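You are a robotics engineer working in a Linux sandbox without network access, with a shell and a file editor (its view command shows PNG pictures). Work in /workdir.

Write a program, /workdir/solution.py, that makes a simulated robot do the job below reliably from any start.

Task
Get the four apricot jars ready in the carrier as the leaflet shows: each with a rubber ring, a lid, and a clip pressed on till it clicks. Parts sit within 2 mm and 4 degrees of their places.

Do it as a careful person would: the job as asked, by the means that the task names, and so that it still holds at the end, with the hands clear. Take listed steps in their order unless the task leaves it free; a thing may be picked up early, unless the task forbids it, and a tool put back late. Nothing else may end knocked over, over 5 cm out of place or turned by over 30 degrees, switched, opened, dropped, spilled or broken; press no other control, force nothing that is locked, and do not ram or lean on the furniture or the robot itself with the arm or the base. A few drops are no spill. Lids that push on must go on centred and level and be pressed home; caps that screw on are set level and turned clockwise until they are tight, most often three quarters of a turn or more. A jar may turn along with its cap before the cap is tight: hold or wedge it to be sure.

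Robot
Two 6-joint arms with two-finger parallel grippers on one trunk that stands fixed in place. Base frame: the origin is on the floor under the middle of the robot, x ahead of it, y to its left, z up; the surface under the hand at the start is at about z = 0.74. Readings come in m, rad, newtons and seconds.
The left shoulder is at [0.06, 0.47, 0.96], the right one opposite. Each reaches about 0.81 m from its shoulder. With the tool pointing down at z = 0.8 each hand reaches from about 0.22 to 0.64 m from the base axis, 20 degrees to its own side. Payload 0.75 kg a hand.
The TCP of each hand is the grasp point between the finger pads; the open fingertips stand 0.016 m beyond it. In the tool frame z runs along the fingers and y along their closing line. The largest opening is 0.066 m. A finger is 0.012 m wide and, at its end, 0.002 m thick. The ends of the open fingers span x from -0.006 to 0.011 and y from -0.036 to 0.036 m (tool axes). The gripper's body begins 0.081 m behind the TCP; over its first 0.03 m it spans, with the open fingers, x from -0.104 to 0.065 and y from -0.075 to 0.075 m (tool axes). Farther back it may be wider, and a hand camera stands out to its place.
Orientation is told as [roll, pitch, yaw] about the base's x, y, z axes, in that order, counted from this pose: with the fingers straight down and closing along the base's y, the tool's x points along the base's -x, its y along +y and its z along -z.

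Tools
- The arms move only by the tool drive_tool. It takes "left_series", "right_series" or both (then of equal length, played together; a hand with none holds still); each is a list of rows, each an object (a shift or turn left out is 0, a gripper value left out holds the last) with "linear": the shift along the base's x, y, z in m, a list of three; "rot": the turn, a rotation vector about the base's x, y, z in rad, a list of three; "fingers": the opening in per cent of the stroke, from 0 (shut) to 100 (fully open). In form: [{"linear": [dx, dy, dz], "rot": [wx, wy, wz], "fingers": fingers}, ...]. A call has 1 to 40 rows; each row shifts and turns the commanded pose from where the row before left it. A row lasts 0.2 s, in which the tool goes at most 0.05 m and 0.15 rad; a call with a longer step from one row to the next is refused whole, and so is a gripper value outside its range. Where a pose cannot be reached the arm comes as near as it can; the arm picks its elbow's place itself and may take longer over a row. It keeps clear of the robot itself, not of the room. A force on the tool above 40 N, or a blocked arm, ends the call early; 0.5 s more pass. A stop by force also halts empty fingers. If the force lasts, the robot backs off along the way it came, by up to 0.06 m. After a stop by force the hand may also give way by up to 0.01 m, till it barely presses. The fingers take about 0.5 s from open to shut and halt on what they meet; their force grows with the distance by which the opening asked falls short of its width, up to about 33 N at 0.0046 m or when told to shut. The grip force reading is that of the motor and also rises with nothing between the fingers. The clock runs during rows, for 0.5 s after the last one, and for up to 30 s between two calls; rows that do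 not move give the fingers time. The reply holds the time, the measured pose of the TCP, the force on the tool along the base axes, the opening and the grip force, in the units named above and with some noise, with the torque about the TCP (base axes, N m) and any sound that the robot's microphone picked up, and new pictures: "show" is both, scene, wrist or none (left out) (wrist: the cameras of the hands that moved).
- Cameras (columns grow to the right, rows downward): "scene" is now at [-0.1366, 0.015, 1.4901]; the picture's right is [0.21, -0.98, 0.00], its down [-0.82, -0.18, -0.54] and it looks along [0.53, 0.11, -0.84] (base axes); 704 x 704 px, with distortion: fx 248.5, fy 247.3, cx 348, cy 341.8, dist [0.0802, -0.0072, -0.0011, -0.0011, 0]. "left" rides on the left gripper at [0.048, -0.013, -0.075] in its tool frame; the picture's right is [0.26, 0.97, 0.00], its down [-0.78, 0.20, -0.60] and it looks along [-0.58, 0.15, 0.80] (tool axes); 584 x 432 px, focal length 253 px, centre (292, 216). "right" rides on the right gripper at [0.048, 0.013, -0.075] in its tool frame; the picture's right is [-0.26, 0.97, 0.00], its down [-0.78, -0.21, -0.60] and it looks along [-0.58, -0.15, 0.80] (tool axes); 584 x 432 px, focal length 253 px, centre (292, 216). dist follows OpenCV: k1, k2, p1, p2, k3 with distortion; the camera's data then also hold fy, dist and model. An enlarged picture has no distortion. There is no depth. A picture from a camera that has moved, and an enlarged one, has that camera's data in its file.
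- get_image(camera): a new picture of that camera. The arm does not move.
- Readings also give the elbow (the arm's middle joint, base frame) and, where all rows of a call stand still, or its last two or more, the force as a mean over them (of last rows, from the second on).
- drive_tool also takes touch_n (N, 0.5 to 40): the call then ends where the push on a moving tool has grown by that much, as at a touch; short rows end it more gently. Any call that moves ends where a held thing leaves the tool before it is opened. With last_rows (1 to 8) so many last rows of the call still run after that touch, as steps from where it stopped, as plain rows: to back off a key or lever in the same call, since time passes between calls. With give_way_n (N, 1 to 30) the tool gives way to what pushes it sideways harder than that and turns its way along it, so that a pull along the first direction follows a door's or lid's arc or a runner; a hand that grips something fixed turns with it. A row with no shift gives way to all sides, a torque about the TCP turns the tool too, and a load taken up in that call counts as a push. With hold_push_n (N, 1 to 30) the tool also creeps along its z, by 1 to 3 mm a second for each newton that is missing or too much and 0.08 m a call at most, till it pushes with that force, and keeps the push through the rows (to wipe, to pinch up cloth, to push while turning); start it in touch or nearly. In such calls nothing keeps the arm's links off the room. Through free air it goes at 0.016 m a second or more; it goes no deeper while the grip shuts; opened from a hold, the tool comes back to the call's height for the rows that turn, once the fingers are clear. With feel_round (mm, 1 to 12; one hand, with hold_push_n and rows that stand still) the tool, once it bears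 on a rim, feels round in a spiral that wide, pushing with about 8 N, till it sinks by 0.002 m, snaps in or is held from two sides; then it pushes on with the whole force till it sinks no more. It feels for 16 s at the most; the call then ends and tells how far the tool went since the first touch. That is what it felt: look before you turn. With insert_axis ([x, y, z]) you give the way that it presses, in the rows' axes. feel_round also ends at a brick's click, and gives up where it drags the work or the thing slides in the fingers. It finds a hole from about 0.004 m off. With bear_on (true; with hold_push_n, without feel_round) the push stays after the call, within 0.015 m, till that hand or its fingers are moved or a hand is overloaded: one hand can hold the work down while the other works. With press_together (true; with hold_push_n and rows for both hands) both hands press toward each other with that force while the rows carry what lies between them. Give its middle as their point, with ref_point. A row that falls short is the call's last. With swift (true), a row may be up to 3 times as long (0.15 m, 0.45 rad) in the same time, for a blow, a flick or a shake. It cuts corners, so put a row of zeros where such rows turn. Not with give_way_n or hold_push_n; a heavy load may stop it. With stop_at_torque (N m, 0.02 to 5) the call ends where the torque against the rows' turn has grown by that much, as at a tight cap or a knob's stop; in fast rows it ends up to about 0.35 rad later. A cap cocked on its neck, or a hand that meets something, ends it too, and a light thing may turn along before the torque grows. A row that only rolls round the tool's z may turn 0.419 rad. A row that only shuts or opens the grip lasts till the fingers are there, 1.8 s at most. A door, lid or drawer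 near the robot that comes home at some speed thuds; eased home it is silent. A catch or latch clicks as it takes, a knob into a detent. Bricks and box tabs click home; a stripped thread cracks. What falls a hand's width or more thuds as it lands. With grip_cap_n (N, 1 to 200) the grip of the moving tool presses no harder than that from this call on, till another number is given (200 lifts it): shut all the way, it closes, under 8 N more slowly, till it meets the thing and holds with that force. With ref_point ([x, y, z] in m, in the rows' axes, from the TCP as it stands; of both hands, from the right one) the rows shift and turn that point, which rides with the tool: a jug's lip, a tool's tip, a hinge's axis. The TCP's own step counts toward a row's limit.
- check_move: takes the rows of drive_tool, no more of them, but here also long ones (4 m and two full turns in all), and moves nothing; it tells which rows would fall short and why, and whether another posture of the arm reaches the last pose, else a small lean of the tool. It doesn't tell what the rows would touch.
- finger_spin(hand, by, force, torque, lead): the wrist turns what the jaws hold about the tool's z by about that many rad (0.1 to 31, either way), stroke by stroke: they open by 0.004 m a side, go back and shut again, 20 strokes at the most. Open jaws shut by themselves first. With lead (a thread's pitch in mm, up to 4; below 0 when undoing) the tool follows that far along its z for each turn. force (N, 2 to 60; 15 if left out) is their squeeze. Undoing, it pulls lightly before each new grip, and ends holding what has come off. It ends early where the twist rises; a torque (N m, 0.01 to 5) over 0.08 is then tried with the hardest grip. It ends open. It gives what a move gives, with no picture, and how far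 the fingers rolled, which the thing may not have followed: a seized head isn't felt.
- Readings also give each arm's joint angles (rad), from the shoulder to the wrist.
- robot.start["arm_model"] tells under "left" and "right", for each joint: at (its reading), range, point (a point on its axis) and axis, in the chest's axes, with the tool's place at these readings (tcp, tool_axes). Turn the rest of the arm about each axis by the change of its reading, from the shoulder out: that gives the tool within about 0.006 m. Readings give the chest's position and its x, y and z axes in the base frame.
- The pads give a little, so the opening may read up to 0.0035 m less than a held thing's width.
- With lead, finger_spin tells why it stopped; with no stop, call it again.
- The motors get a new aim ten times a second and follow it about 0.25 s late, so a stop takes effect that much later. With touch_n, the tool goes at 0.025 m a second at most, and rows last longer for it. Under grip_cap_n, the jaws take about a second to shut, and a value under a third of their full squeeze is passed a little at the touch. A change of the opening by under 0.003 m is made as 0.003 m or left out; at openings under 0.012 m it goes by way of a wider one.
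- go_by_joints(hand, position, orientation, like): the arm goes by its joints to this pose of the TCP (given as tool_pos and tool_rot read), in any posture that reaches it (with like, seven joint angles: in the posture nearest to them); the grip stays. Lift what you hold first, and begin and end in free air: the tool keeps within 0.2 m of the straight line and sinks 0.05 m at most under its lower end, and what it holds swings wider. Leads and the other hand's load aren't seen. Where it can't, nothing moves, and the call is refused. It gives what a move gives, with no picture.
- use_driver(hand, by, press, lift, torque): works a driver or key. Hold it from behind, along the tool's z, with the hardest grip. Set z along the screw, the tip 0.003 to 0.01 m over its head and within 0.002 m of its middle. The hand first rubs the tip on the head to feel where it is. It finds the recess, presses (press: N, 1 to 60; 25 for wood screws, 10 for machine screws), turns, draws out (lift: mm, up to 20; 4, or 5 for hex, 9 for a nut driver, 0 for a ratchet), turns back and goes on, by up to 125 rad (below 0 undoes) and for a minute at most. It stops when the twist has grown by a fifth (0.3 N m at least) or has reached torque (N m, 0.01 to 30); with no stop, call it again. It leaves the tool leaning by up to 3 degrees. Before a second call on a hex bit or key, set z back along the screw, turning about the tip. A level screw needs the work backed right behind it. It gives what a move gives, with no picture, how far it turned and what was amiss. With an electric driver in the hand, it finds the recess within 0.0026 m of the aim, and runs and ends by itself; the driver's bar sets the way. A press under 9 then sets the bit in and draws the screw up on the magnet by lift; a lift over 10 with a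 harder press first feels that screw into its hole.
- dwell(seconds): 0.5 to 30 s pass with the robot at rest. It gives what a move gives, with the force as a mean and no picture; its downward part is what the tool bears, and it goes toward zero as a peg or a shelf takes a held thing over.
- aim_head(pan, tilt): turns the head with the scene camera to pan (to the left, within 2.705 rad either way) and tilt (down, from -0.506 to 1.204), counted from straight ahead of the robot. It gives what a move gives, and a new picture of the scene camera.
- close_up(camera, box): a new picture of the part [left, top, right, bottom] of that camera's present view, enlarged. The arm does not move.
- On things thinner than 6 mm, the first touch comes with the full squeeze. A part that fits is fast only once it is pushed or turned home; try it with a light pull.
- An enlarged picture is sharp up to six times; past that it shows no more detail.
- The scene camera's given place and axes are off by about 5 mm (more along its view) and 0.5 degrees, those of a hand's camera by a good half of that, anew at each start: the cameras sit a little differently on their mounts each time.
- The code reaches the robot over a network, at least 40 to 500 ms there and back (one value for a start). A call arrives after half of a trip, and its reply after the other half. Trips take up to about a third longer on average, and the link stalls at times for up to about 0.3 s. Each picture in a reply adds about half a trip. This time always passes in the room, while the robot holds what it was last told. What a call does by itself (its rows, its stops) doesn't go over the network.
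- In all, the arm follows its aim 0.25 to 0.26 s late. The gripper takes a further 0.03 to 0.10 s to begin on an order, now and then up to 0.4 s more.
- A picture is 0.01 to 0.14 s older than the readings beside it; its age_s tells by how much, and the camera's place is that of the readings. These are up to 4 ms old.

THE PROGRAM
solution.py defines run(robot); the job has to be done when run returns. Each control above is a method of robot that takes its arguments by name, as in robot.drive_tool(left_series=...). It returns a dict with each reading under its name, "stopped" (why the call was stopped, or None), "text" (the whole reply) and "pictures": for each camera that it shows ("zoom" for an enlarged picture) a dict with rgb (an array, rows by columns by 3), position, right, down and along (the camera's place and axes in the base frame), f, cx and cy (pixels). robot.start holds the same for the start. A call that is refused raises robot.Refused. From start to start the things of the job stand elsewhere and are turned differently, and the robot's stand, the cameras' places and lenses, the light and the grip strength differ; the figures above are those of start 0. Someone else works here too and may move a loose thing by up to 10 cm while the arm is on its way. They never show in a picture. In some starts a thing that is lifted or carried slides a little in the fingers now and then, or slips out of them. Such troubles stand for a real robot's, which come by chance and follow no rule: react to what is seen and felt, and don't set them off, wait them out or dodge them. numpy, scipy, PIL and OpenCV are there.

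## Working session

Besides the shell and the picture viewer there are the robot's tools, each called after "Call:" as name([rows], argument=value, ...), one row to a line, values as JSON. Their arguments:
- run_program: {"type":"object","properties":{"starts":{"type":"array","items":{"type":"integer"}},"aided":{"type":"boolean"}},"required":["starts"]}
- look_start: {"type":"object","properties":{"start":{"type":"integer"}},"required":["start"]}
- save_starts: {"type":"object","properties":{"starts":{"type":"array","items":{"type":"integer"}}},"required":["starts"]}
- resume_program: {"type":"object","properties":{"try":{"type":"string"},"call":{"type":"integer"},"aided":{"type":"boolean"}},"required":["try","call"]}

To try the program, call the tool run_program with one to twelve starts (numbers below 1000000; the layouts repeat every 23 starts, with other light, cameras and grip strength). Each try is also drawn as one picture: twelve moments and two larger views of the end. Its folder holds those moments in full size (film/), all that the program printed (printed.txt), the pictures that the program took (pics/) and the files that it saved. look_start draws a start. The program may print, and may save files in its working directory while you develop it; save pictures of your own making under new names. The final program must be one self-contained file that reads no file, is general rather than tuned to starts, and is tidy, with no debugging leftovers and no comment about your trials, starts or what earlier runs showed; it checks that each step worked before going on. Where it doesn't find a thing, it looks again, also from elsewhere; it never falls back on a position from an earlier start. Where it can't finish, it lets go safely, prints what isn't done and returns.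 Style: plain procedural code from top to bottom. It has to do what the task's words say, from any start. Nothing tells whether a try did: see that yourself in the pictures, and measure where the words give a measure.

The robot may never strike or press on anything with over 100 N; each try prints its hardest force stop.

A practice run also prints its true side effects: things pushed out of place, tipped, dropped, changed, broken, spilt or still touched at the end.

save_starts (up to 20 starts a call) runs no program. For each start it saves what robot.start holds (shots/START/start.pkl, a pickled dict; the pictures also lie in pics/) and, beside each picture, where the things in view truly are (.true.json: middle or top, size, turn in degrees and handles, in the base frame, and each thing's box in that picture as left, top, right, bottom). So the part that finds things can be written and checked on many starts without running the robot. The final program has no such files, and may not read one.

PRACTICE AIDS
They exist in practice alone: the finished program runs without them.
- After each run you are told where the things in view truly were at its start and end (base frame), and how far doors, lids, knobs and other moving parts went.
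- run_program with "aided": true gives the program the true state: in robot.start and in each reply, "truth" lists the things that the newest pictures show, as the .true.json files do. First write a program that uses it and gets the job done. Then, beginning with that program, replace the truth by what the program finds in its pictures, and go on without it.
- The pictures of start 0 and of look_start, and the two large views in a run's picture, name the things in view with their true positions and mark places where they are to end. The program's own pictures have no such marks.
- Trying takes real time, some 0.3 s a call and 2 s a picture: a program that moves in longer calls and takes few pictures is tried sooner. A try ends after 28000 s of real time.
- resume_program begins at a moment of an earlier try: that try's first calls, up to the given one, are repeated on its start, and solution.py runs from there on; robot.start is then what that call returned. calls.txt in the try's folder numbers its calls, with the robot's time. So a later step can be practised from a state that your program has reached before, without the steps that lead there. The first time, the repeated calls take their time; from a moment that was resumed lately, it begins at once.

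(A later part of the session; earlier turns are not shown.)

```bash
cd /workdir; sed -n 216,430p src/i_work.py; cat dev/devlog.py dev/full.py dev/y1.py dev/nt.sh dev/mk.sh
```

```text
                note("press", force, mm(carry(tool_now(arm), point)[0] - carry(tool, point)[0]), last(arm), quiet="snap" not in s["heard"] and force < 22)
    except Mishap as mishap:
        print("The press ended early:", mishap)


def press_again(s, clip):
    """Presses a clip that is on its jar, but has not clicked, with the tips of the shut fingers."""
    relief = relief_of(s)
    tools = ((clip["pose"] @ turns(24))[:, None] @ np.array([tip_grip(0 * Z, tilt) for tilt in LEANS])).reshape(-1, 4, 4)
    costs = np.array([tool_costs(s[hand], relief, shift(0, 0, 0.002) @ tools, 0) for hand in HANDS])
    if np.isinf(costs.min()):
        raise Mishap("no fingertip reaches the clip")
    hand, which = np.unravel_index(costs.argmin(), costs.shape)
    arm, tool = s[HANDS[hand]], tools[which]
    tip = carry(inv(tool), clip["pose"][:3, 3])[0]
    use_only(s, arm)
    approach(s, arm, lifted(tool, 0.012), 0)
    if land(s, arm, lifted(tool, 0.004), tip, 0.0007, 0.0015):
        press_home(s, arm, tool, tip, 46)
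    bear_down(s, arm, arm["q"], 0)
    withdraw(s, arm)
    return arm


def recentre(s, jar):
    """Shifts a jar, with all that is on it, to the middle of its pocket; gives the arm that did it, if one can."""
    plan = plan_hop(s, [jar], jar["pocket"])
    if plan is None or plan["pocket"] is None:
        return None
    arm, pocket = plan["arm"], jar["pocket"]
    use_only(s, arm)
    approach(s, arm, hover_over(plan), STROKE)
    grasp(s, plan)
    try:
        shift_stack(s, pocket, tool_now(arm)[:3, 1] * -carry(inv(tool_now(arm)), centre_of(jar))[0, 1])
        follow_stack(s, hand_view(s, arm, around(jar["pose"][:3, 3] + 0.07 * Z, 0.045)), pocket)
        step = (seat_pose(s, "jar", pocket) - jar["pose"])[:3, 3]
        foot_place = carry(inv(tool_now(arm)), jar["pose"][:3, 3])[0]
        land(s, arm, shift(*step[:2], 0.001) @ tool_now(arm), foot_place, 0.0004, 0.0012)
        shift_stack(s, pocket, carry(tool_now(arm), foot_place)[0] - jar["pose"][:3, 3])
        note("recentred", mm(step), mm((seat_pose(s, "jar", pocket) - jar["pose"])[:3, 3]))
    finally:
        let_go(s, arm)
    return arm


def put_back(s, arm):
    """Sets the load down where it came from or, where it is held too differently for that, on the table."""
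    thing, relief = arm["load"], relief_of(s, arm["load"])
    arm["push"] = -KINDS[thing["kind"]]["weight"]
    withdraw(s, arm)
    way, cost = way_down(s, arm, relief, arm["origin"], None)
    if np.isinf(cost):
        goals = stopovers(s, relief, thing["kind"], tool_now(arm) @ arm["hold"])
        way, cost = min([(way, cost)] + [way_down(s, arm, relief, goal, None) for goal in goals], key=lambda pair: pair[1])
    tools = way @ inv(arm["hold"])
    approach(s, arm, tools[0])
    glide(s, arm, tools[-1])
    thing["pose"] = way[-1]
    let_go(s, arm)


def recover(s):
    """Empties the hands after a mishap, and parks them by a high way, since things may have moved."""
    for arm in (s[hand] for hand in HANDS if s[hand]["load"] is not None):
        set_fingers(s, arm, 0)
        if gripping(arm):
            put_back(s, arm)
        else:
            s["last seen"] = tool_now(arm)[:3, 3]
            forget(s, arm["load"])
            arm.update(load=None, push=0.0)
    s["floor"] = s["board"][2, 3] + 0.115
    try:
        use_only(s, None)
    finally:
        s["floor"] = 0.0


# ---------------------------------------------------------------- the job

def next_plan(s, kind, pocket):
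    """Finds the parts of a kind, measures the handiest from close by, and plans its next move."""
    use_only(s, None)
    survey(s)
    loose = [thing for thing in of_kind(s, kind) if thing["pocket"] is None]
    if not loose:
        s["mirages"] = []
        search_around(s, kind)
        loose = [thing for thing in of_kind(s, kind) if thing["pocket"] is None]
    if not loose:
        raise Mishap("no %s is found" % kind)
    in_the_way = [thing for thing in loose if overlap(thing, {"kind": kind, "pose": seat_pose(s, kind, pocket)})]
    plan = plan_hop(s, in_the_way or loose, pocket)
    thing = plan["thing"] if plan else loose[0]
    arm = plan["arm"] if plan else s["left" if centre_of(thing)[1] > 0 else "right"]
    use_only(s, arm)
    s["last seen"] = centre_of(thing)
    view = look_at(s, arm, centre_of(thing), KINDS[kind]["size"], thing, plan and joints_for(arm, plan["tool"]))
    if not remeasure(s, view, thing, True):
        forget(s, thing)
        s["mirages"].append(thing)
        raise Mishap("the %s is not where it seemed to be" % kind)
    plan = plan_hop(s, [thing], pocket)
    if plan is None:
        raise Mishap("no grip reaches the " + kind)
    return plan


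def off_seat(s, thing, pocket):
    """How far a part is from its seat sideways and in height, and by what angle."""
    miss = thing["pose"][:3, 3] - seat_pose(s, thing["kind"], pocket)[:3, 3]
    turn = np.arcsin(abs(thing["pose"][:3, 0] @ s["board"][:3, 0])) * (thing["kind"] == "clip")
    return np.hypot(*miss[:2]), abs(miss[2]), np.hypot(turn, np.arccos(min(1, thing["pose"][2, 2])))


def inspect(s, arm, thing, pocket):
    """Measures a part that was put on its seat, and the jar under it."""
    kind = thing["kind"]
    view = look_at(s, arm, centre_of(thing), KINDS[kind]["size"] + 0.015, thing)
    thing.update(pocket=None, clicked=kind == "clip" and "snap" in s["heard"])
    if not (remeasure(s, view, thing, False) or thing["clicked"] or remeasure(s, view, thing, True)):
        forget(s, thing)
        raise Mishap("the %s is not where it was put" % kind)
    if kind in ("ring", "clip"):
        follow_stack(s, hiding(view, [body_of(thing)[::9]] * (kind == "clip")), pocket)
    across, upright, angle = off_seat(s, thing, pocket)
    if across > 0.005 or upright > 0.0025 + 0.004 * (kind == "clip") or angle > 5 * DEG:
        note("BAD SEAT", kind, pocket, mm([across, upright]), angle / DEG, "TRUE", true_seat(s, kind, pocket))
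        if not thing["clicked"]:
            raise Mishap("the %s does not sit right" % kind)
    thing["pocket"] = pocket
    if kind == "jar":
        thing["pose"][2, 3] = seat_pose(s, kind, pocket)[2, 3]
        follow_stack(s, view, pocket)
        board = fit_pose([screened(s, view)], board_shape, s["board"], [0.001] * 3 + [0.002] * 3, (5, 3, 2, 1.5))[0]
        shift_stack(s, pocket, (carry(s["board"], POCKETS[pocket]) - carry(board, POCKETS[pocket]))[0] / 2)
        note("board", mm(gap(s["board"], board)), shot(screened(s, view), "board", board))
    note("SEAT", kind, pocket, mm((thing["pose"] - seat_pose(s, kind, pocket))[:3, 3]), "angle %.1f" % (angle / DEG), "jar", mm((seated(s, "jar", pocket)["pose"] - seat_pose(s, "jar", pocket))[:2, 3]), "TRUE", true_seat(s, kind, pocket), "jar", true_seat(s, "jar", pocket))


def make_good(s, arm, thing, pocket, allowed):
    """Checks a part on its seat, and sets right what is amiss: a clip that has not clicked, a jar that is off centre."""
    kind = thing["kind"]
    for _ in range(4):
        inspect(s, arm, thing, pocket)
        jar = seated(s, "jar", pocket)
        if kind == "lid" and off_seat(s, thing, pocket)[0] > allowed:
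            thing["pocket"] = None
            raise Mishap("the lid is off centre")
        if kind == "clip" and not thing["clicked"]:
            arm = press_again(s, thing)
        elif off_seat(s, jar, pocket)[0] > allowed + 0.0004 * (kind != "jar"):
            arm = recentre(s, jar)
        else:
            return
        if arm is None:
            return


def bring(s, kind, pocket):
    """Brings a part of a kind to its seat in a pocket; False if that fails time after time."""
    troubled = False
    for attempt in range(14):
        try:
            if troubled:
                recover(s)
            troubled, thing, arm = False, seated(s, kind, pocket), s["left" if POCKETS[pocket][1] > 0 else "right"]
            if thing is None:
                plan = next_plan(s, kind, pocket)
                thing, arm = plan["thing"], plan["arm"]
                note("PLAN", kind, pocket, where(s, thing), arm["hand"], *plan["choice"][1:], "tilt %.0f cost %.1f" % (np.arccos(-plan["tool"][2, 2]) / DEG, plan["cost"]), "seat" if plan["pocket"] is not None else where(s, dict(thing, pose=plan["goal"])))
                use_only(s, arm)
                pick(s, plan)
                deliver(s, arm, plan["goal"], plan["pocket"])
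                thing["pocket"] = plan["pocket"]
            if thing["pocket"] is not None:
                make_good(s, arm, thing, pocket, min(0.0012 + 0.0001 * attempt, 0.0018))
                return True
        except Mishap as mishap:
            print("Trying again:", mishap)
            troubled = True
    return False


def begin(robot):
    s = {"robot": robot, "heard": "", "things": [], "mirages": [], "floor": 0.0}
    s["scene"] = new_view(robot.start["pictures"]["scene"], stated_pose(robot.start["pictures"]["scene"]))
    for hand in HANDS:
        s[hand] = dict(new_arm(robot.start, hand), lens=new_view(robot.start["pictures"][hand], np.eye(4)))
    take_readings(s, robot.start)
    for hand in HANDS:
        regain_aim(s, s[hand])
        move(s, s[hand], [park_joints(hand)])
    return s


def prepare(s):
    if not find_board(s):
        raise Mishap("the carrier is not found")
    s["last seen"] = s["board"][:3, 3]
    survey(s)
    for hand in HANDS:
        if not (calibrate(s, s[hand], 14) or calibrate(s, s[hand], 24)):
            raise Mishap("the %s arm could not be calibrated" % hand)
        s[hand]["doubt"] = 0.005
        park(s, s[hand])

# ================================================================ development only
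import pickle, time, os, sys, traceback, resource
np.set_printoptions(precision=4, suppress=True, linewidth=170)
LOG = []; VIEWS = []; DEV = {"n": 0, "t0": time.time()}
def note(*a, quiet=False):
    if not quiet: print("[%d]" % DEV["n"], *a, file=NOTES, flush=True)
NOTES = open("notes.txt", "w")
_print = print
def print(*a, **k):
    _print(*a, **k)
    if "file" not in k: _print("[%d] PRINT" % DEV["n"], *a, file=NOTES, flush=True)
_command = command
def command(s, name, **kw):
    r = _command(s, name, **kw); DEV["n"] += 1
    d = {k: v for k, v in r.items() if k != "pictures"}
    d.update(call=name, kw=kw, n=DEV["n"], aim={h: np.array(s[h].get("aim", np.zeros(6))) for h in HANDS}, q={h: s[h]["q"].copy() for h in HANDS},
             load={h: s[h]["load"] and s[h]["load"].get("kind") for h in HANDS}, npics=len(r.get("pictures") or {}), lost={h: s[h].get("lost") for h in HANDS})
    LOG.append(d)
    if r.get("truth"): s["truth"] = r["truth"]; d.pop("truth")
    d.pop("text"); DEV["s"] = s
    if r.get("stopped"): note("STOPPED", r["stopped"])
    for line in r["text"].split("\n"):
        if "reach" in line or "heard" in line: note("TEXT", line)
    return r
_new_view = new_view
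def new_view(picture, pose):
    v = _new_view(picture, pose); v["call"] = DEV["n"]; VIEWS.append({k: v[k] for k in ("pose", "f", "centre", "call")}); return v
def strip(x):
    if isinstance(x, dict): return {k: strip(v) for k, v in x.items() if k not in ("robot", "image", "maps")}
    if isinstance(x, list): return [strip(v) for v in x]
    return x
def snapshot(s, name=None):
    light = lambda v: {k: x for k, x in v.items() if k not in ("image", "maps", "hidden")}
    c = {k: v for k, v in s.items() if k not in ("robot", "ground")}; c["scene"] = light(s["scene"])
    for h in HANDS: c[h] = dict(s[h], lens=light(s[h]["lens"]))
    pickle.dump(c, open(name or "state_%d.pkl" % DEV["n"], "wb"))
def finish():
    pickle.dump(LOG, open("log.pkl", "wb"))
    pickle.dump(VIEWS, open("views.pkl", "wb")); pickle.dump(SHOTS, open("shots.pkl", "wb"))
    print("calls", DEV["n"], "pictures", sum(d["npics"] for d in LOG), "real %.0f s" % (time.time() - DEV["t0"]), "cpu %.0f s" % time.process_time(), "rss %.0f MB" % (resource.getrusage(resource.RUSAGE_SELF).ru_maxrss / 1024))
def restore(robot, path):
    s = pickle.load(open(path, "rb")); s["robot"] = robot; return s
def run(robot):
    try: experiment(robot)
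    except Exception: print(traceback.format_exc())
    finally: finish()
def resume(robot, path):
    s = restore(robot, path); take_readings(s, robot.start); s["truth"] = robot.start.get("truth"); lay_ground(s)
    DEV["n"] = int(path.split("_")[-1][:-4])
    return s
NAMES = {"jar": "apricot", "ring": "ring", "lid": "lid", "clip": "clip"}
def mm(v): return "(" + " ".join("%.1f" % (1000 * x) for x in v) + ")"
def where(s, thing):
    p = inv(s["board"]) @ thing["pose"]; c = carry(p, KINDS[thing["kind"]]["centre"])[0] * 1000
    return "@%.0f,%.0f,%.0f t%.0f" % (*c, np.arccos(np.clip(p[2, 2], -1, 1)) / DEG)
def truths(s):
    T = s.get("truth") or []
    T = T["things"] if isinstance(T, dict) else T
    for t in T:
        if "carrier" in t["name"]: DEV["origin"] = np.array(t["centre"]) - [0, 0, 0.015]
    return T
def nearest_true(s, kind, place):
    T = [t for t in truths(s) if NAMES[kind] in t["name"]]
    if not T or "origin" not in DEV: return None, None
    t = min(T, key=lambda t: np.linalg.norm(np.array(t["centre"]) - DEV["origin"] - place))
    return t, np.array(t["centre"]) - DEV["origin"] - place
TRUE_CENTRE = {"jar": 0.049, "ring": 0, "lid": 0.0052, "clip": -0.0066}
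def vs(s, thing):
    p = inv(s["board"]) @ thing["pose"]
    t, e = nearest_true(s, thing["kind"], carry(p, TRUE_CENTRE[thing["kind"]] * Z)[0])
    if t is None or np.linalg.norm(e) > 0.04: return "err ?"
    return "err " + mm(-e) + " tilt %.0f/%.0f" % (np.arccos(np.clip(p[2, 2], -1, 1)) / DEG, t["tilt"])
def true_seat(s, kind, pocket):
    t, e = nearest_true(s, kind, POCKETS[pocket] + (SEATS[kind] + TRUE_CENTRE[kind]) * Z)
    return "?" if t is None or np.linalg.norm(e) > 0.05 else mm(e) + " tilt %.0f yaw %.0f" % (t["tilt"], t["yaw"])
SHOTS = []
def shot(view, kind, pose):
    SHOTS.append(dict(n=view["call"], kind=kind, pose=pose.copy(), cam=view["pose"], tool=view.get("tool"), hidden=np.packbits(view["hidden"]), size=view["size"],
                      board=DEV["s"]["board"], truth=truths(DEV["s"]), origin=DEV.get("origin"), q=view.get("q")))
    return ""
def last(arm):
    d = [d for d in LOG if "time_s" in d][-1]; h = arm["hand"]
    return "F %s open %.1f" % (np.round(d[h + "_wrist_force"]), d[h + "_opening"] * 1000)
def err(arm, T): return np.round(gap(T, tool_now(arm)) * 1000, 1)
def whole(s, kinds=None):
    for kind in kinds or KINDS:
        for pocket in range(len(POCKETS)):
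            if seated(s, kind, pocket) is None:
                if not bring(s, kind, pocket):
                    print("GAVE UP", kind, pocket); return
                snapshot(s); note("snapshot")
    use_only(s, None)
    print("DONE")
def experiment(robot):
    s = begin(robot); prepare(s); s["ready"] = True; snapshot(s); note("snapshot")
    whole(s)
#!/bin/bash
# nt.sh run from to
awk -v a=${2:-0} -v b=${3:-99999} '{ if (match($0,/^\[[0-9]+\]/)) n=substr($0,2,RLENGTH-2)+0; if (n>=a && n<=b) print }' /workdir/runs/$1/notes.txt | grep -v "snapshot\|PRINT Trying again: stopped\|\] shut\|at goal" | sed 's/the force on the tool passed its limit at/F/; s/(the readings are from after the stop)//; s/; the commanded pose is now the measured one//' | cut -c1-${W:-150}
#!/bin/bash
cd /workdir; cat src/[a-z]_*.py dev/devlog.py "${@/#/dev/}" > solution.py; python3 -m py_compile solution.py && rm -rf __pycache__
```

```bash
cd /workdir; cat src/e_shapes.py; sed -n 1,130p src/f_scene.py
```

```text
# ---------------------------------------------------------------- the shapes of things
#
# Each thing has a shape, for finding it in pictures, and a body: points all over it, for keeping clear of it.

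CELL = 0.0015


def box_body(centre, half, step=CELL):
    """Points on the top of a box."""
    return centre + np.stack(grid(*[np.linspace(-h, h, int(2 * h / step) + 2) for h in half[:2]], [half[2]]), 1)


def round_body(profile):
    """Points on the surface that a profile of radii and heights sweeps out about the z axis."""
    rows = [np.linspace(a, b, int(np.hypot(*np.subtract(a, b)) / CELL) + 2) for a, b in zip(profile, profile[1:])]
    return np.vstack([radius * spokes(int(7 * radius / CELL) + 1) + height * Z for radius, height in np.vstack(rows)])


# The board's frame has its origin on the mat, under the middle of the carrier.
TABLE = -0.0092
MAT_NEAR, MAT_FAR, MAT_SIDE, MAT_BORDER = -0.1068, 0.1363, 0.3717, 0.007
CARRIER_HALF, POCKET_FLOOR = 0.108, 0.008
POCKETS = [np.array([x, y, POCKET_FLOOR]) for x in (0.045, -0.045) for y in (-0.045, 0.045)]
POCKET_INNER, POCKET_OUTER, POCKET_DEPTH = 0.0321, 0.0351, 0.0215
BLOCK_HALF = np.array([0.0083, 0.0193, 0.0114])
BLOCKS = [np.array([x, y, BLOCK_HALF[2]]) for x, y in ((-0.085, 0.16), (-0.085, 0.235), (-0.085, 0.31), (-0.06, -0.165))]
RAIL_HALF = np.array([0.0295, 0.0038, 0.0046])
RAILS = [np.array([x, y + side, RAIL_HALF[2]])
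         for x in (0.033, 0.105) for y in (-0.165, -0.24) for side in (-0.016, 0.016)]


def pocket_shape(eye):
    return np.vstack([circle_edge(POCKET_INNER, POCKET_DEPTH, LIGHTER), circle_edge(POCKET_OUTER, POCKET_DEPTH, -LIGHTER)])


def board_shape(eye):
    corners = [(MAT_NEAR, -MAT_SIDE, 0), (MAT_NEAR, MAT_SIDE, 0), (MAT_FAR, MAT_SIDE, 0), (MAT_FAR, -MAT_SIDE, 0)]
    edges = [line_edge(a, b, out, WARMER, 0.007)
             for a, b, out in zip(corners, corners[1:] + corners[:1], (-X, Y, X, -Y))]
    edges += [pocket_shape(eye) + np.r_[pocket, np.zeros(8)] for pocket in POCKETS]
    for centres, half in ((BLOCKS, BLOCK_HALF), (RAILS, RAIL_HALF)):
        for centre in centres:
            edges += box_edges(centre, half, eye, COOLER)
    return np.vstack(edges)


def board_body():
    wall = round_body([(POCKET_INNER + CELL, POCKET_DEPTH), (POCKET_OUTER, POCKET_DEPTH)])
    return np.vstack([box_body((MAT_NEAR + MAT_FAR) / 2 * X, [(MAT_FAR - MAT_NEAR) / 2 + MAT_BORDER, MAT_SIDE + MAT_BORDER, 0]),
                      box_body(0, [CARRIER_HALF, CARRIER_HALF, POCKET_FLOOR]), *[wall + pocket for pocket in POCKETS],
                      *[box_body(block, BLOCK_HALF) for block in BLOCKS], *[box_body(rail, RAIL_HALF) for rail in RAILS]])


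# The leaflet's frame has its origin in the middle of its lower edge, with z along the card.
LEAFLET_HALF_WIDTH, LEAFLET_HEIGHT, LEAFLET_LEAN = 0.211, 0.302, 30 * DEG
LEAFLET_CORNERS = np.array([[0, y * LEAFLET_HALF_WIDTH, z * LEAFLET_HEIGHT] for y, z in ((1, 0), (-1, 0), (-1, 1), (1, 1))])


def leaflet_shape(eye):
    return np.vstack([line_edge(LEAFLET_CORNERS[k - 1], LEAFLET_CORNERS[k], out, mix, 0.012)
                      for k, (out, mix) in enumerate(((Y, WARMER), (-Z, ANY), (-Y, WARMER), (Z, WARMER)))])


def leaflet_body():
    return box_body(LEAFLET_HEIGHT / 2 * X, [LEAFLET_HEIGHT / 2, LEAFLET_HALF_WIDTH, 0])[:, ::-1]


# A jar's and a lid's frames lie in the middle of their feet, a ring's in its centre. A clip's frame
# lies in the valley of its back, with x along its length.
JAR_RADIUS, JAR_HEIGHT, FRUIT_RADIUS, FRUIT_BOTTOM, FRUIT_TOP = 0.029, 0.098, 0.027, 0.0042, 0.072
FLANGE_RADIUS, FLANGE_TOP, LIP_RADIUS, MOUTH_RADIUS = 0.0274, 0.088, 0.021, 0.0188
RING_INNER, RING_OUTER, RING_HALF = 0.0225, 0.0275, 0.0016
LID_RADIUS, LID_FOLD, LID_BRIM, LID_HEIGHT = 0.025, 0.0261, 0.0275, 0.0106
CLIP_HALF_WIDTH, CLIP_HALF_THICKNESS = 0.0061, 0.0004
CLIP_SIDE = np.array([[6.1, 0, 0], [11, 0, 8.4], [22.1, 0, 7.9], [30, 0, 2], [30, 0, -20.3], [26.8, 0, -21.8]]) / 1000
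CLIP_LINE = np.vstack([CLIP_SIDE[::-1] * [-1, 1, 1], CLIP_SIDE])


def jar_shape(eye):
    above, below, near = eye[2] > JAR_HEIGHT, eye[2] < 0, facing(eye, JAR_RADIUS)
    return np.vstack([*flank_edges(eye, FRUIT_RADIUS, 0.008, 0.066, -WARMER), *flank_edges(eye, JAR_RADIUS, 0.008, 0.068, ANY),
                      circle_edge(FRUIT_RADIUS, FRUIT_BOTTOM, -WARMER, near != below),
                      circle_edge(FRUIT_RADIUS, FRUIT_BOTTOM, LIGHTER, near & below),
                      circle_edge(FRUIT_RADIUS, FRUIT_TOP, -WARMER, near != (eye[2] > FRUIT_TOP)),
                      circle_edge(FLANGE_RADIUS, FLANGE_TOP, ANY, near | above),
                      circle_edge(LIP_RADIUS, JAR_HEIGHT, ANY, near | above), circle_edge(MOUTH_RADIUS, JAR_HEIGHT, ANY, above)])


def ring_shape(eye):
    top = RING_HALF * np.sign(eye[2])
    return np.vstack([circle_edge(RING_OUTER, np.where(facing(eye, RING_OUTER), -top, top), -REDDER),
                      circle_edge(RING_INNER, np.where(facing(eye, RING_INNER), top, -top), REDDER)])


def lid_shape(eye):
    above, near = eye[2] > LID_HEIGHT / 2, facing(eye, LID_RADIUS)
    return np.vstack([circle_edge(LID_RADIUS, LID_HEIGHT, ANY, near | above), circle_edge(LID_FOLD, 0.0014, ANY, near & above),
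                      circle_edge(LID_BRIM, 0.0, ANY, near | ~above)])


def clip_edges():
    """The edges of the clip's strip: both corners of both its rims, and the folds across it."""
    outs = np.cross(Y, unit(np.diff(CLIP_LINE, axis=0)))
    rims = [line_edge(start + offset, end + offset, out, ANY, 0.004)
            for side in (-1, 1) for face in (-1, 1) for start, end, out in zip(CLIP_LINE, CLIP_LINE[1:], outs)
            for offset in [side * CLIP_HALF_WIDTH * Y + face * CLIP_HALF_THICKNESS * out]]
    folds = [line_edge(point - CLIP_HALF_WIDTH * Y, point + CLIP_HALF_WIDTH * Y, X + Z, ANY, 0.004) for point in CLIP_LINE]
    return np.vstack(rims + folds)


CLIP_EDGES = clip_edges()


def clip_shape(eye):
    """The strip's edges, but for those whose line of sight passes through the strip."""
    points, rays = CLIP_EDGES[:, None, :3], eye - CLIP_EDGES[:, None, :3]
    starts, spans = CLIP_LINE[:-1] - points, np.diff(CLIP_LINE, axis=0)
    crossing, on_ray, on_span = [a[..., 2] * b[..., 0] - a[..., 0] * b[..., 2] + 1e-12
                                 for a, b in ((rays, spans), (starts, spans), (starts, rays))]
    through = ((on_ray / crossing > 1e-4) & (np.abs(on_span / crossing - 0.5) < 0.5)
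               & (np.abs(points[..., 1] + on_ray / crossing * rays[..., 1]) < CLIP_HALF_WIDTH))
    return np.c_[CLIP_EDGES[:, :10], ~through.any(1)]


def clip_body():
    line = np.vstack([np.linspace(a, b, int(np.linalg.norm(b - a) / CELL) + 2) for a, b in zip(CLIP_LINE, CLIP_LINE[1:])])
    return np.vstack([line + y * Y for y in np.linspace(-CLIP_HALF_WIDTH, CLIP_HALF_WIDTH, 9)])


def turns(count, whole=2 * np.pi):
    return spin(2, np.arange(count) * whole / count)


ON_SIDE, UPSIDE_DOWN = spin(0, np.pi / 2), spin(0, np.pi)

# For each kind of part: its shape, body and centre, the ways in which it may lie about, its width in
# the fingers and its weight in newtons.
KINDS = {
    "jar": {"shape": jar_shape, "centre": 0.049 * Z, "size": 0.06, "width": 0.058, "least merit": 0.53, "weight": 2.8,
            "body": round_body([(0, 0), (JAR_RADIUS, 0), (JAR_RADIUS, 0.074), (FLANGE_RADIUS, FLANGE_TOP),
                                (LIP_RADIUS, FLANGE_TOP), (LIP_RADIUS, JAR_HEIGHT), (0, JAR_HEIGHT)]),
            "lies": [turns(1), turns(40) @ ON_SIDE]},
    "ring": {"shape": ring_shape, "centre": 0 * Z, "size": 0.033, "width": 0.005, "least merit": 0.6, "weight": 0.0,
             "body": round_body([(RING_INNER, RING_HALF), (RING_OUTER, RING_HALF), (RING_OUTER, -RING_HALF),
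                                 (RING_INNER, -RING_HALF)]),
             "lies": [turns(1), turns(8) @ spin(0, 12 * DEG), turns(12) @ spin(0, 25 * DEG)]},
    "lid": {"shape": lid_shape, "centre": 0.005 * Z, "size": 0.033, "width": 0.053, "least merit": 0.66, "weight": 0.0,
            "body": round_body([(0, 0), (LID_BRIM, 0), (LID_RADIUS, LID_HEIGHT), (0, LID_HEIGHT)]),
            "lies": [turns(1), turns(8) @ spin(0, 11 * DEG), turns(12) @ spin(0, 20 * DEG), turns(1) @ UPSIDE_DOWN]},
    "clip": {"shape": clip_shape, "centre": -0.007 * Z, "size": 0.037, "width": 0.061, "least merit": 0.55, "weight": 0.0, "body": clip_body(),
             "lies": [*[turns(36) @ spin(0, lean * DEG) for lean in (90, 72, 112)],
                      turns(18, np.pi), turns(18, np.pi) @ UPSIDE_DOWN]},
}

# Sections of a finger in the tool's frame: z, the span in x, and the span in y counted from the pad.
FINGER = np.array([[15.5, -1.5, 9, 0, 2], [0, -6, 11, 0.5, 6], [-20, -13, 12.5, 3, 15], [-40, -22, 16, 5, 24],
                   [-55, -27, 28, 6, 27], [-75, -20, 20, 7, 27]]) / 1000


def finger_corners(opening):
    return [np.array([[x, side * (opening / 2 + y), z] for z, *spans in FINGER for x in spans[:2] for y in spans[2:]])
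            for side in (-1, 1)]


def prism(corners, half_width):
    """Points on the sides of a prism along y, from its corners in x and z (all in millimetres)."""
    rim = np.vstack([np.linspace(a, b, int(np.hypot(*np.subtract(a, b)) / 14) + 1, endpoint=False)
                     for a, b in zip(corners, corners[1:] + corners[:1])])
    return np.array([[x, y, z] for x, z in rim for y in np.linspace(-half_width, half_width, half_width // 8 + 1)]) / 1000


# The gripper's rail, its motor with the wrist, its bracket and its camera, each with some room to spare.
GRIPPER = np.vstack([prism([(-25, -70), (23, -70), (23, -106), (-25, -106)], 79),
                     prism([(-40, -83), (33, -83), (37, -130), (48, -200), (0, -250), (-48, -200), (-40, -130)], 36),
                     prism([(-40, -104), (-61, -104), (-97, -84), (-115, -115), (-68, -137)], 30),
                     prism([(35, -61), (65, -61), (69, -93), (35, -97)], 30)])


def hand_body(opening):
    heights = np.r_[0.0155:-0.01:-0.004, -0.016:-0.075:-0.009]
    spans = np.transpose([np.interp(-heights, -FINGER[:, 0], FINGER[:, k]) for k in range(1, 5)])
    return np.vstack([[[x, side * (opening / 2 + y), z] for z, span in zip(heights, spans) for side in (-1, 1)
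                       for x in np.linspace(*span[:2], 4) for y in span[2:]], GRIPPER])


# ---------------------------------------------------------------- the relief: how high things stand over the table

RELIEF_CORNER, RELIEF_SIZE = np.array([0.1, -0.8]), np.array([600, 1070])
PLATFORM_EDGE = np.array([0.19, 0, 0.92])
MARGINS = (0.0015, 0.0045, 0.012)


def cells_of(points):
    cells = ((points[..., :2] - RELIEF_CORNER) / CELL).astype(np.int32).clip(0, RELIEF_SIZE - 1)
    return cells[..., 0], cells[..., 1]


def heaped(heights, bodies):
    for points in bodies:
        np.maximum.at(heights, cells_of(points), points[:, 2].astype(np.float32))
    return heights


def body_of(thing):
    return carry(thing["pose"], KINDS[thing["kind"]]["body"])


def centre_of(thing):
    return carry(thing["pose"], KINDS[thing["kind"]]["centre"])[0]


def relief_of(s, without=None):
    """The heights of all but one thing, widened by each of the margins."""
    heights = heaped(np.maximum(s["ground"], s["floor"]), [body_of(thing) for thing in s["things"] if thing is not without])
    discs = [cv2.getStructuringElement(cv2.MORPH_ELLIPSE, (2 * round(margin / CELL) + 1,) * 2) for margin in MARGINS]
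    return np.stack([cv2.dilate(heights, disc) for disc in discs], -1)


def clearance(relief, poses, points):
    """How far a body stays above the relief at each pose, for each of the margins."""
    parts = np.array_split(poses, 1 + len(poses) * len(points) // 100000)
    return np.vstack([(world[..., 2:] - relief[cells_of(world)]).min(1) for world in (carry(part, points) for part in parts)])


def rested(s, thing, eye):
    """The thing's pose, slid along the line of sight until it rests on the ground."""
    way = unit(centre_of(thing) - eye)
    poses = shift(*np.outer(way, np.arange(-0.04, 0.0401, 0.001))) @ thing["pose"]
    free = clearance(s["ground"][..., None], poses, KINDS[thing["kind"]]["body"][::5])[:, 0] > -0.001
    return poses[np.flatnonzero(free)[-1]] if free.any() and not free[-1] else thing["pose"]


# ---------------------------------------------------------------- finding the board and what stands around it

TABLE_GUESS = 0.74
SURVEYED = np.array([[x, y, z] for x, z in ((-0.29, 0), (0.30, 0.06)) for y in (-0.52, 0.60)])


def plan_view(view, height):
    """A view laid flat at a height: the logarithms of red, green and blue, and the place of each relief cell."""
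    places = np.stack(grid(*[low + (np.arange(0, size, 2) + 1) * CELL for low, size in zip(RELIEF_CORNER, RELIEF_SIZE)],
                           [height]), -1).reshape(*RELIEF_SIZE // 2, 3)
    return *cv2.split(np.log(sample(view["image"], project(view, places)) + 5)), places


def turn_head(s, point):
    way = point - s["scene"]["pose"][:3, 3]
    picture = command(s, "aim_head", pan=float(np.arctan2(way[1], way[0])),
                      tilt=float(np.arctan2(-way[2], np.hypot(*way[:2]))))["pictures"]["scene"]
    s["scene"] = new_view(picture, stated_pose(picture))


def carrier_guess(s):
    """The middle of the dark green patch of the carrier's size that lies within the arms' reach."""
    red, green, blue, places = plan_view(s["scene"], TABLE_GUESS + 0.02)
    greenness = cv2.blur(np.clip(green - 0.75 * red - 0.25 * blue, 0, 0.4), (60, 60))
    greenness *= (np.abs(places[..., :2] - [0.52, 0]) < [0.28, 0.5]).all(-1)
    return places[np.unravel_index(greenness.argmax(), greenness.shape)] * [1, 1, 0] + (TABLE_GUESS - TABLE) * Z


def search_level(view, shape, pose, steps, cell):
    """The best of a grid of level shifts and turns of a pose."""
    x, y, yaw = grid(*[np.arange(-count, count + 1) * step for step, count in steps])
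    poses = shift(*(pose[:3, 3] + np.c_[x, y, 0 * x]).T) @ spin(2, yaw) @ shift(*-pose[:3, 3]) @ pose
    return poses[score_poses(view, outline_in(view, shape, pose, 200), poses, cell).argmax()]


def find_board(s):
    """Finds the board, and corrects the scene camera so that the board lies level in it."""
    for aim in ([0.55, 0, TABLE_GUESS], [0.55, 0.25, TABLE_GUESS], [0.55, -0.25, TABLE_GUESS]):
        turn_head(s, np.array(aim))
        board = shift(*carrier_guess(s))
        wide = scene_view(s, around(board[:3, 3], 0.44))
        board = search_level(wide, board_shape, board, [(0.007, 7), (0.007, 7), (2 * DEG, 8)], 4)
        board = search_level(wide, board_shape, board, [(0.002, 5), (0.002, 5), (0.5 * DEG, 5)], 2)
        spread = [0.01] * 3 + [0.02] * 3
        board = fit_pose([wide], board_shape, board, spread, (5, 4, 3, 2))[0]
        board, _, share, _ = fit_pose([stitched_view(s, carry(board, SURVEYED))], board_shape, board, spread, (4, 3, 2, 1.5, 1.5))
        if share > 0.4:
            s["board"] = shift(*board[:3, 3]) @ spin(2, np.arctan2(board[1, 0], board[0, 0]))
            s["scene"]["pose"] = wide["pose"] = s["board"] @ inv(board) @ s["scene"]["pose"]
            s["leaflet"], s["cloth"] = find_leaflet(s, wide), find_cloth(s)
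            lay_ground(s)
            return True
    return False


def find_leaflet(s, view):
    """The leaflet that leans behind the board."""
    pose = s["board"] @ shift(MAT_FAR + 0.04, 0, TABLE) @ spin(1, LEAFLET_LEAN)
    pose = search_level(view, leaflet_shape, pose, [(0.006, 6), (0.006, 25), (2 * DEG, 3)], 3)
    return fit_pose([view], leaflet_shape, pose, [0.01, 0.01, 0.0005, 0.002, 0.02, 0.05], (4, 3, 2, 1.5))[0]


def find_cloth(s):
    """Points on a heap over each large red patch on the table."""
    table = s["board"][2, 3] + TABLE
    red, green, blue, places = plan_view(s["scene"], table)
    patch = ((red - green) - (green - blue) > 0.35).astype(np.uint8)
    patch = cv2.morphologyEx(cv2.morphologyEx(patch, cv2.MORPH_OPEN, np.ones((7, 7))), cv2.MORPH_CLOSE, np.ones((5, 5)))
    places[..., 2] += np.minimum(0.008 + 2.5 * CELL * cv2.distanceTransform(patch, cv2.DIST_L2, 3), 0.08)
    return places[patch > 0]


def lay_ground(s):
    table = np.full(RELIEF_SIZE, s["board"][2, 3] + TABLE, np.float32)
    table[:cells_of(PLATFORM_EDGE)[0]] = PLATFORM_EDGE[2]
    s["ground"] = heaped(table, [carry(s["board"], board_body()), carry(s["leaflet"], leaflet_body()), s["cloth"]])


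# ---------------------------------------------------------------- finding the parts

def sweep(view, kind, height, region, cell):
```

```bash
cd /workdir; sed -n 130,280p src/f_scene.py; dev/nt.sh 031_start21 0 200 | head -50
```

```text
def sweep(view, kind, height, region, cell):
    """Slides a kind of part, in all the ways it may lie, over a region of a view; gives the likely poses."""
    model, found = KINDS[kind], []
    mixes, side = mixes_of(model["shape"](Z)), max(8, round(0.09 * view["f"] / cell))
    pad = side + round(0.07 * pixels_per_metre(view, region.mean(0)) / cell)
    maps = np.where(view["hidden"][cell // 2::cell, cell // 2::cell], UNSEEN_SCORE, edge_maps(view, mixes, cell))
    busy = maps.max(0) > 1.5 * UNSEEN_SCORE
    maps = np.pad(maps, ((0, 0), (pad, pad), (pad, pad)), constant_values=UNSEEN_SCORE)
    windows = np.lib.stride_tricks.sliding_window_view(maps, (side, side), (1, 2))
    corners = np.clip(project(view, region), 0, view["size"]) / cell
    tiles = zip(*grid(*[range(int(low), int(high), side) for low, high in zip(corners.min(0), corners.max(0))]))
    tiles = [np.array([x, y]) for x, y in tiles
             if busy[max(0, y - side // 4):y + side * 5 // 4, max(0, x - side // 4):x + side * 5 // 4].sum() > 0.7 * side]
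    for lies in model["lies"]:
        lies = lies @ shift(*-model["centre"])
        lift = height - carry(lies[0], model["body"])[:, 2].min()
        for tile in tiles:
            scores = []
            for pose in shift(*point_at(view, (tile + side // 2 + 0.5) * cell, lift)) @ lies:
                layer, *places = map_places(view, outline_in(view, model["shape"], pose, 60), pose, mixes, cell)
                row, column = [np.clip(at + pad - side // 2, 0, size - 1) for at, size in zip(places, windows.shape[1:])]
                scores.append(windows[layer, row, column].sum(0, np.float32) / (255 * len(layer)))
            best, which = np.max(scores, 0), np.argmax(scores, 0)
            found += [(best[row, column], shift(*point_at(view, (tile + [column, row] + 0.5) * cell, lift)) @ lies[which[row, column]])
                      for row, column in np.argwhere((best >= cv2.dilate(best, np.ones((7, 7)))) & (best > 0.36))]
    return [pose for _, pose in sorted(found, key=lambda item: -item[0])]


def merit(view, kind, pose):
    """How clearly a view shows a part at a pose (0 to 1)."""
    view = cropped(view, carry(pose, KINDS[kind]["centre"])[0], KINDS[kind]["size"])
    outline = outline_in(view, KINDS[kind]["shape"], pose)
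    _, _, offsets, shown = match_edges(view, outline, pose, 1.5)
    share = ((np.abs(offsets) < 0.9).sum() + UNSEEN_SCORE / 255 * (len(outline) - shown)) / len(outline)
    return (share + score_poses(view, outline, pose[None], 1)[0]) / 2


def refined(view, kind, pose, slack=1.0):
    """The pose nearby that suits the view best. A round part keeps its turn about its own axis."""
    model = KINDS[kind]
    pivot = carry(pose, model["centre"])[0]
    view = cropped(view, pivot, model["size"] + 0.01 * slack)
    cell = max(2, round(0.0015 * slack * pixels_per_metre(view, pivot)))
    spread = slack * np.array([0.002] * 3 + [0.08] * 3)
    found = search_pose(view, model["shape"], pose, pivot, spread, sorted({cell, (cell + 1) // 2, 2, 1})[::-1])
    found = fit_pose([view], model["shape"], found, 2 * spread, (2, 1.5, 1.5))[0]
    turn = inv(found) @ pose
    return found if kind == "clip" else found @ spin(2, np.arctan2(turn[1, 0] - turn[0, 1], turn[0, 0] + turn[1, 1]))


def new_thing(kind, pose):
    return {"kind": kind, "pose": pose, "pocket": None, "failed": np.zeros((len(HANDS), len(GRIPS[kind]), len(SPINS[kind])))}


def overlap(thing, other):
    return np.hypot(*(centre_of(thing) - centre_of(other))[:2]) < (0.02 if thing["kind"] == "clip" else 0.045)


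def surveyed(s, point):
    place = carry(inv(s["board"]), point)[0, :2]
    return (place > SURVEYED[0, :2]).all() and (place < SURVEYED[-1, :2] - [0, 0.035]).all()


def of_kind(s, kind):
    return [thing for thing in s["things"] if thing["kind"] == kind]


def discover(s, view, kind, region, cell):
    """Adds the missing parts of a kind that a view shows, the clearest first."""
    shape, eye = KINDS[kind]["shape"], view["pose"][:3, 3]
    guesses = [{"kind": kind, "pose": pose} for pose in sweep(view, kind, s["board"][2, 3], region, cell)]
    guesses, tried = [guess for guess in guesses if surveyed(s, centre_of(guess))][:600], []
    while len(of_kind(s, kind)) < len(POCKETS):
        rest = hiding(view, [body_of(thing)[::9] for thing in of_kind(s, kind)])
        guesses.sort(key=lambda guess: -score_poses(rest, outline_in(view, shape, guess["pose"], 60), guess["pose"][None], cell)[0])
        tried += [new_thing(kind, refined(view, kind, guess["pose"])) for guess in guesses[:16]]
        taken = of_kind(s, kind) + [mirage for mirage in s["mirages"] if mirage["kind"] == kind]
        guesses, tried = guesses[16:], [thing for thing in tried if not any(overlap(thing, other) for other in taken)]
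        merits = [merit(screened(s, view, thing), kind, thing["pose"]) for thing in tried]
        if max(merits, default=0) < KINDS[kind]["least merit"]:
            break
        thing = tried.pop(np.argmax(merits))
        thing["pose"] = rested(s, thing, eye)
        s["things"].append(thing)
        note("found", kind, where(s, thing), round(max(merits), 2), quiet=not s.get("ready"))


def screened(s, view, subject=None):
    """The view with the jars that stand before a subject (or before the board) marked as hidden."""
    eye, axis = view["pose"][:3, 3], view["pose"][:3, 2]
    reach = np.inf if subject is None else np.linalg.norm(centre_of(subject) - eye)
    return hiding(view, [body_of(jar)[::9] for jar in of_kind(s, "jar") if jar is not subject
                         and np.linalg.norm(centre_of(jar) - eye) < reach and (centre_of(jar) - eye) @ axis > 0.06
                         and not (subject and np.hypot(*(centre_of(jar) - centre_of(subject))[:2]) < 0.02)])


def follow_board(s, view):
    """Takes it into account if the board has been pushed aside."""
    spread = [0.01, 0.01, 1e-5, 1e-5, 1e-5, 0.03]
    board, _, share, _ = fit_pose([view], board_shape, s["board"], spread, (3, 2, 1.5))
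    if share < 0.4:
        board = search_level(view, board_shape, s["board"], [(0.005, 22), (0.005, 22), (2 * DEG, 6)], 5)
        board, _, share, _ = fit_pose([view], board_shape, board, spread, (8, 6, 4, 3, 2, 1.5))
    if share > 0.4 and apart(s["board"], board, 0.1) > 0.0008:
        note("board moved", gap(s["board"], board))
        for thing in s["things"]:
            thing["pose"] = board @ inv(s["board"]) @ thing["pose"]
        s["board"] = board
        lay_ground(s)


def free_spots(s, view):
    """Places on the table before the board where the view shows nothing, those between the arms first."""
    edges = edge_maps(view, [ANY], 2).max(0)
    spots = [np.array([s["board"][0, 3] - x, y, s["board"][2, 3] + TABLE]) for x in (0.18, 0.215) for y in np.arange(-0.28, 0.29, 0.07)]
    patch = np.multiply.outer(np.arange(0, 0.051, 0.002), spokes(100)).reshape(-1, 3)
    return sorted([spot for spot in spots if (sample(edges, project(view, spot + patch)[None] / 2) > 100).mean() < 0.005],
                  key=lambda spot: abs(spot[1]))


def survey(s):
    """Brings the list of things up to date with the scene camera."""
    view = stitched_view(s, carry(s["board"], SURVEYED))
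    follow_board(s, screened(s, view))
    s["spots"] = free_spots(s, view)
    carrier = [0.066 * spokes(16) + pocket for pocket in POCKETS] + [0.037 * spokes(16) + pocket + POCKET_DEPTH * Z for pocket in POCKETS]
    view = hiding(view, [carry(s["leaflet"], LEAFLET_CORNERS), carry(s["board"], np.vstack(carrier))], 0.004)
    view = hiding(view, [s["cloth"] * [1, 1, 0] + (s["board"][2, 3] + TABLE) * Z] * (len(s["cloth"]) > 0), 0.008)
    view = hiding(view, [body_of(thing)[::9] for thing in s["things"] if thing["pocket"] is not None])
    for kind, model in KINDS.items():
        for thing in of_kind(s, kind):
            pose = fit_pose([view], model["shape"], thing["pose"], [0.002] * 3 + [0.05] * 3, (4, 3, 2, 1.5))[0]
            open_view = screened(s, view, thing)
            covered = sample(open_view["hidden"], project(view, body_of(thing)[None, ::9]), cv2.INTER_NEAREST).mean()
            if thing["pocket"] is None and covered < 0.5 and merit(open_view, kind, pose) < model["least merit"]:
                note("gone", kind, where(s, thing), merit(open_view, kind, pose))
                forget(s, thing)
        if len(of_kind(s, kind)) < len(POCKETS):
            discover(s, view, kind, carry(s["board"], SURVEYED), 2)
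        view = hiding(view, [body_of(thing)[::9] for thing in of_kind(s, kind)])


def forget(s, thing):
    s["things"] = [other for other in s["things"] if other is not thing]
[40] calibrated left 14 [1.  1.3 1.4]
[70] calibrated right 14 [0.7 1.2 1.3]
[76] see jar 0.80 moved (-0.1 0.1 -0.2) err (0.1 -0.1 -0.3) tilt 0/0 
[76] PLAN jar 0 @-31,205,49 t0 right 29 15 tilt 52 cost 1.7 seat
[80] see jar 0.76 moved (-0.2 0.1 -0.2) err (-0.1 -0.0 -0.5) tilt 0/0 
[89] STOPPED stopped in row 7 (right hand): F 40 N 
[98] TEXT right hand out of reach, approached as far as the arm can: row 6 (row 6: joint 2 at its end (1 is at the shoulder); short by 0.016 m and 0.0
[104] gone jar @-31,205,49 t0 0.08593672763222937
[104] found jar @-14,233,48 t0 0.76
[106] see jar 0.81 moved (-0.5 -0.0 0.4) err (-6.5 -19.4 -0.4) tilt 0/0 
[106] PLAN jar 0 @-15,233,49 t0 right 12 4 tilt 15 cost 1.8 seat
[109] see jar 0.55 moved (-0.7 -0.5 0.1) err (-7.2 -19.8 -0.2) tilt 0/0 
[123] NOT LANDED (-80.3 -107.3 -18.2) F [ 1.  1. -3.] open 66.1
[123] PRINT Trying again: the fingers do not come down around the jar
[130] see jar 0.71 moved (0.7 0.5 -0.2) err (-6.5 -19.3 -0.4) tilt 0/0 
[130] PLAN jar 0 @-14,233,49 t0 right 12 5 tilt 15 cost 1.8 seat
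[133] see jar 0.55 moved (-0.6 -0.3 0.2) err (-7.1 -19.6 -0.3) tilt 0/0 
[147] NOT LANDED (-84.4 -109.0 -18.4) F [-2. -2. -2.] open 66.1
[147] PRINT Trying again: the fingers do not come down around the jar
[154] see jar 0.71 moved (0.7 0.2 -0.2) err (-6.4 -19.4 -0.4) tilt 0/0 
[154] PLAN jar 0 @-14,233,49 t0 right 12 6 tilt 15 cost 1.9 seat
[157] see jar 0.37 moved (-2.6 2.0 2.3) err (-9.0 -17.4 1.8) tilt 18/0 
[157] PRINT Trying again: the jar is no longer there
[164] see jar 0.71 moved (-0.0 -0.1 -0.2) err (-6.4 -19.5 -0.6) tilt 0/0 
[164] PLAN jar 0 @-14,232,48 t0 right 12 6 tilt 15 cost 1.9 seat
[167] see jar 0.39 moved (0.2 1.2 -0.0) err (-6.2 -18.3 -0.6) tilt 0/0 
[167] PRINT Trying again: the jar is no longer there
[174] see jar 0.71 moved (0.0 0.1 0.1) err (-6.4 -19.4 -0.5) tilt 0/0 
[174] PLAN jar 0 @-14,233,49 t0 right 12 6 tilt 15 cost 1.9 seat
[177] see jar 0.37 moved (-0.2 0.2 0.8) err (-6.6 -19.2 0.3) tilt 1/0 
[177] PRINT Trying again: the jar is no longer there
[184] see jar 0.72 moved (-0.1 0.2 -0.4) err (-6.5 -19.2 -0.9) tilt 0/0 
[184] PLAN jar 0 @-14,233,48 t0 right 12 6 tilt 15 cost 1.9 seat
[187] see jar 0.39 moved (0.3 0.6 0.3) err (-6.2 -18.6 -0.6) tilt 0/0 
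[187] PRINT Trying again: the jar is no longer there
[194] see jar 0.72 moved (0.0 -0.3 0.5) err (-6.4 -19.5 -0.4) tilt 0/0 
[194] PLAN jar 0 @-14,233,49 t0 right 12 6 tilt 15 cost 1.9 seat
[197] see jar 0.41 moved (0.1 0.9 -0.3) err (-6.4 -18.6 -0.6) tilt 0/0 
[197] PRINT Trying again: the jar is no longer there
```

```bash
cd /workdir; dev/nt.sh 031_start1 40 200 | head -70
```

```text
[40] calibrated left 13 [0.6 1.1 1.2]
[70] calibrated right 14 [0.6 1.  1.1]
[76] see jar 0.77 moved (-0.5 0.1 0.5) err (-0.3 0.1 0.1) tilt 0/0 
[76] PLAN jar 0 @-18,310,49 t0 left 25 17 tilt 52 cost 1.6 seat
[79] see jar 0.52 moved (0.3 0.0 0.0) err (-0.0 0.2 0.1) tilt 0/0 
[88] hold jar 0.47 (-2.0 1.7 0.8 -7.9 -3.5 10.2) err (0.5 -0.4 0.4) tilt 1/0 
[101] see jar 0.77 moved (-1.8 0.2 -0.2) err (-0.8 0.2 -0.2) tilt 0/0 
[101] base jar 0.89 172 (-0.0 0.0 -0.2) err (-0.8 0.2 -0.2) tilt 0/0 
[101] board (-0.1 0.2 0.4 2.7 -1.1 0.0) 
[101] SEAT jar 0 (-1.8 0.1 0.0) angle 0.0 jar (-1.8 0.1) TRUE (-1.0 -0.0 0.0) tilt 0 yaw -76 jar (-1.0 -0.0 0.0) tilt 0 yaw -76
[112] base jar 0.57 90 (-0.3 0.4 -0.4) err (-0.3 0.2 -0.4) tilt 0/0 
[114] recentred (1.2 0.9 0.0) (0.2 -0.3 0.0)
[119] see jar 0.78 moved (0.8 -0.2 -0.2) err (-0.3 0.1 -0.2) tilt 0/0 
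[119] base jar 0.82 160 (0.0 -0.0 -0.1) err (-0.3 0.1 -0.1) tilt 0/0 
[119] board (0.2 -0.1 0.0 0.3 -2.1 0.7) 
[119] SEAT jar 0 (0.6 0.2 0.0) angle 0.0 jar (0.6 0.2) TRUE (1.0 -0.0 0.0) tilt 0 yaw -77 jar (1.0 -0.0 0.0) tilt 0 yaw -77
[125] see jar 0.83 moved (-0.3 0.2 0.7) err (-0.2 0.1 0.3) tilt 0/0 
[125] PLAN jar 1 @6,216,49 t0 left 24 17 tilt 38 cost 0.3 seat
[128] see jar 0.68 moved (-0.2 0.2 -0.4) err (-0.3 0.3 -0.1) tilt 0/0 
[135] hold jar 0.60 (0.3 1.2 -0.3 -8.5 -0.1 6.7) err (-0.1 -0.4 -0.6) tilt 1/1 
[148] see jar 0.81 moved (-1.3 0.7 -0.3) err (-0.3 -0.3 -0.3) tilt 0/0 
[148] base jar 0.88 170 (0.0 0.0 -0.2) err (-0.3 -0.3 -0.2) tilt 0/0 
[148] board (-0.3 0.5 0.3 -0.1 -0.9 0.9) 
[148] SEAT jar 1 (-1.1 0.4 0.0) angle 0.0 jar (-1.1 0.4) TRUE (-1.0 1.0 0.0) tilt 0 yaw -14 jar (-1.0 1.0 0.0) tilt 0 yaw -14
[154] see jar 0.83 moved (-0.7 -0.0 1.0) err (-0.2 -0.1 0.4) tilt 0/0 
[154] PLAN jar 2 @113,378,49 t0 left 24 3 tilt 38 cost 0.3 seat
[157] see jar 0.63 moved (0.1 0.3 -0.2) err (-0.2 0.3 0.2) tilt 0/0 
[170] PRINT Trying again: the jar is not seen in the hand
[173] STOPPED stopped in row 4 (left hand): F 40 N 
[175] STOPPED stopped in row 5 (left hand): F 40 N 
[182] TEXT heard: crash, thud
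[183] see jar 0.76 moved (2.0 0.2 -0.8) err (1.4 -0.5 -0.3) tilt 90/90 
[183] PLAN jar 2 @228,271,19 t90 left 59 18 tilt 52 cost 7.2 @-215,92,20 t90
[186] see jar 0.54 moved (1.1 1.0 0.3) err (2.5 0.5 0.1) tilt 90/90 
[196] hold jar 0.79 (0.9 0.6 -0.6 -1.0 -34.2 -0.7) err (-0.0 -0.5 -0.2) tilt 88/87 
```

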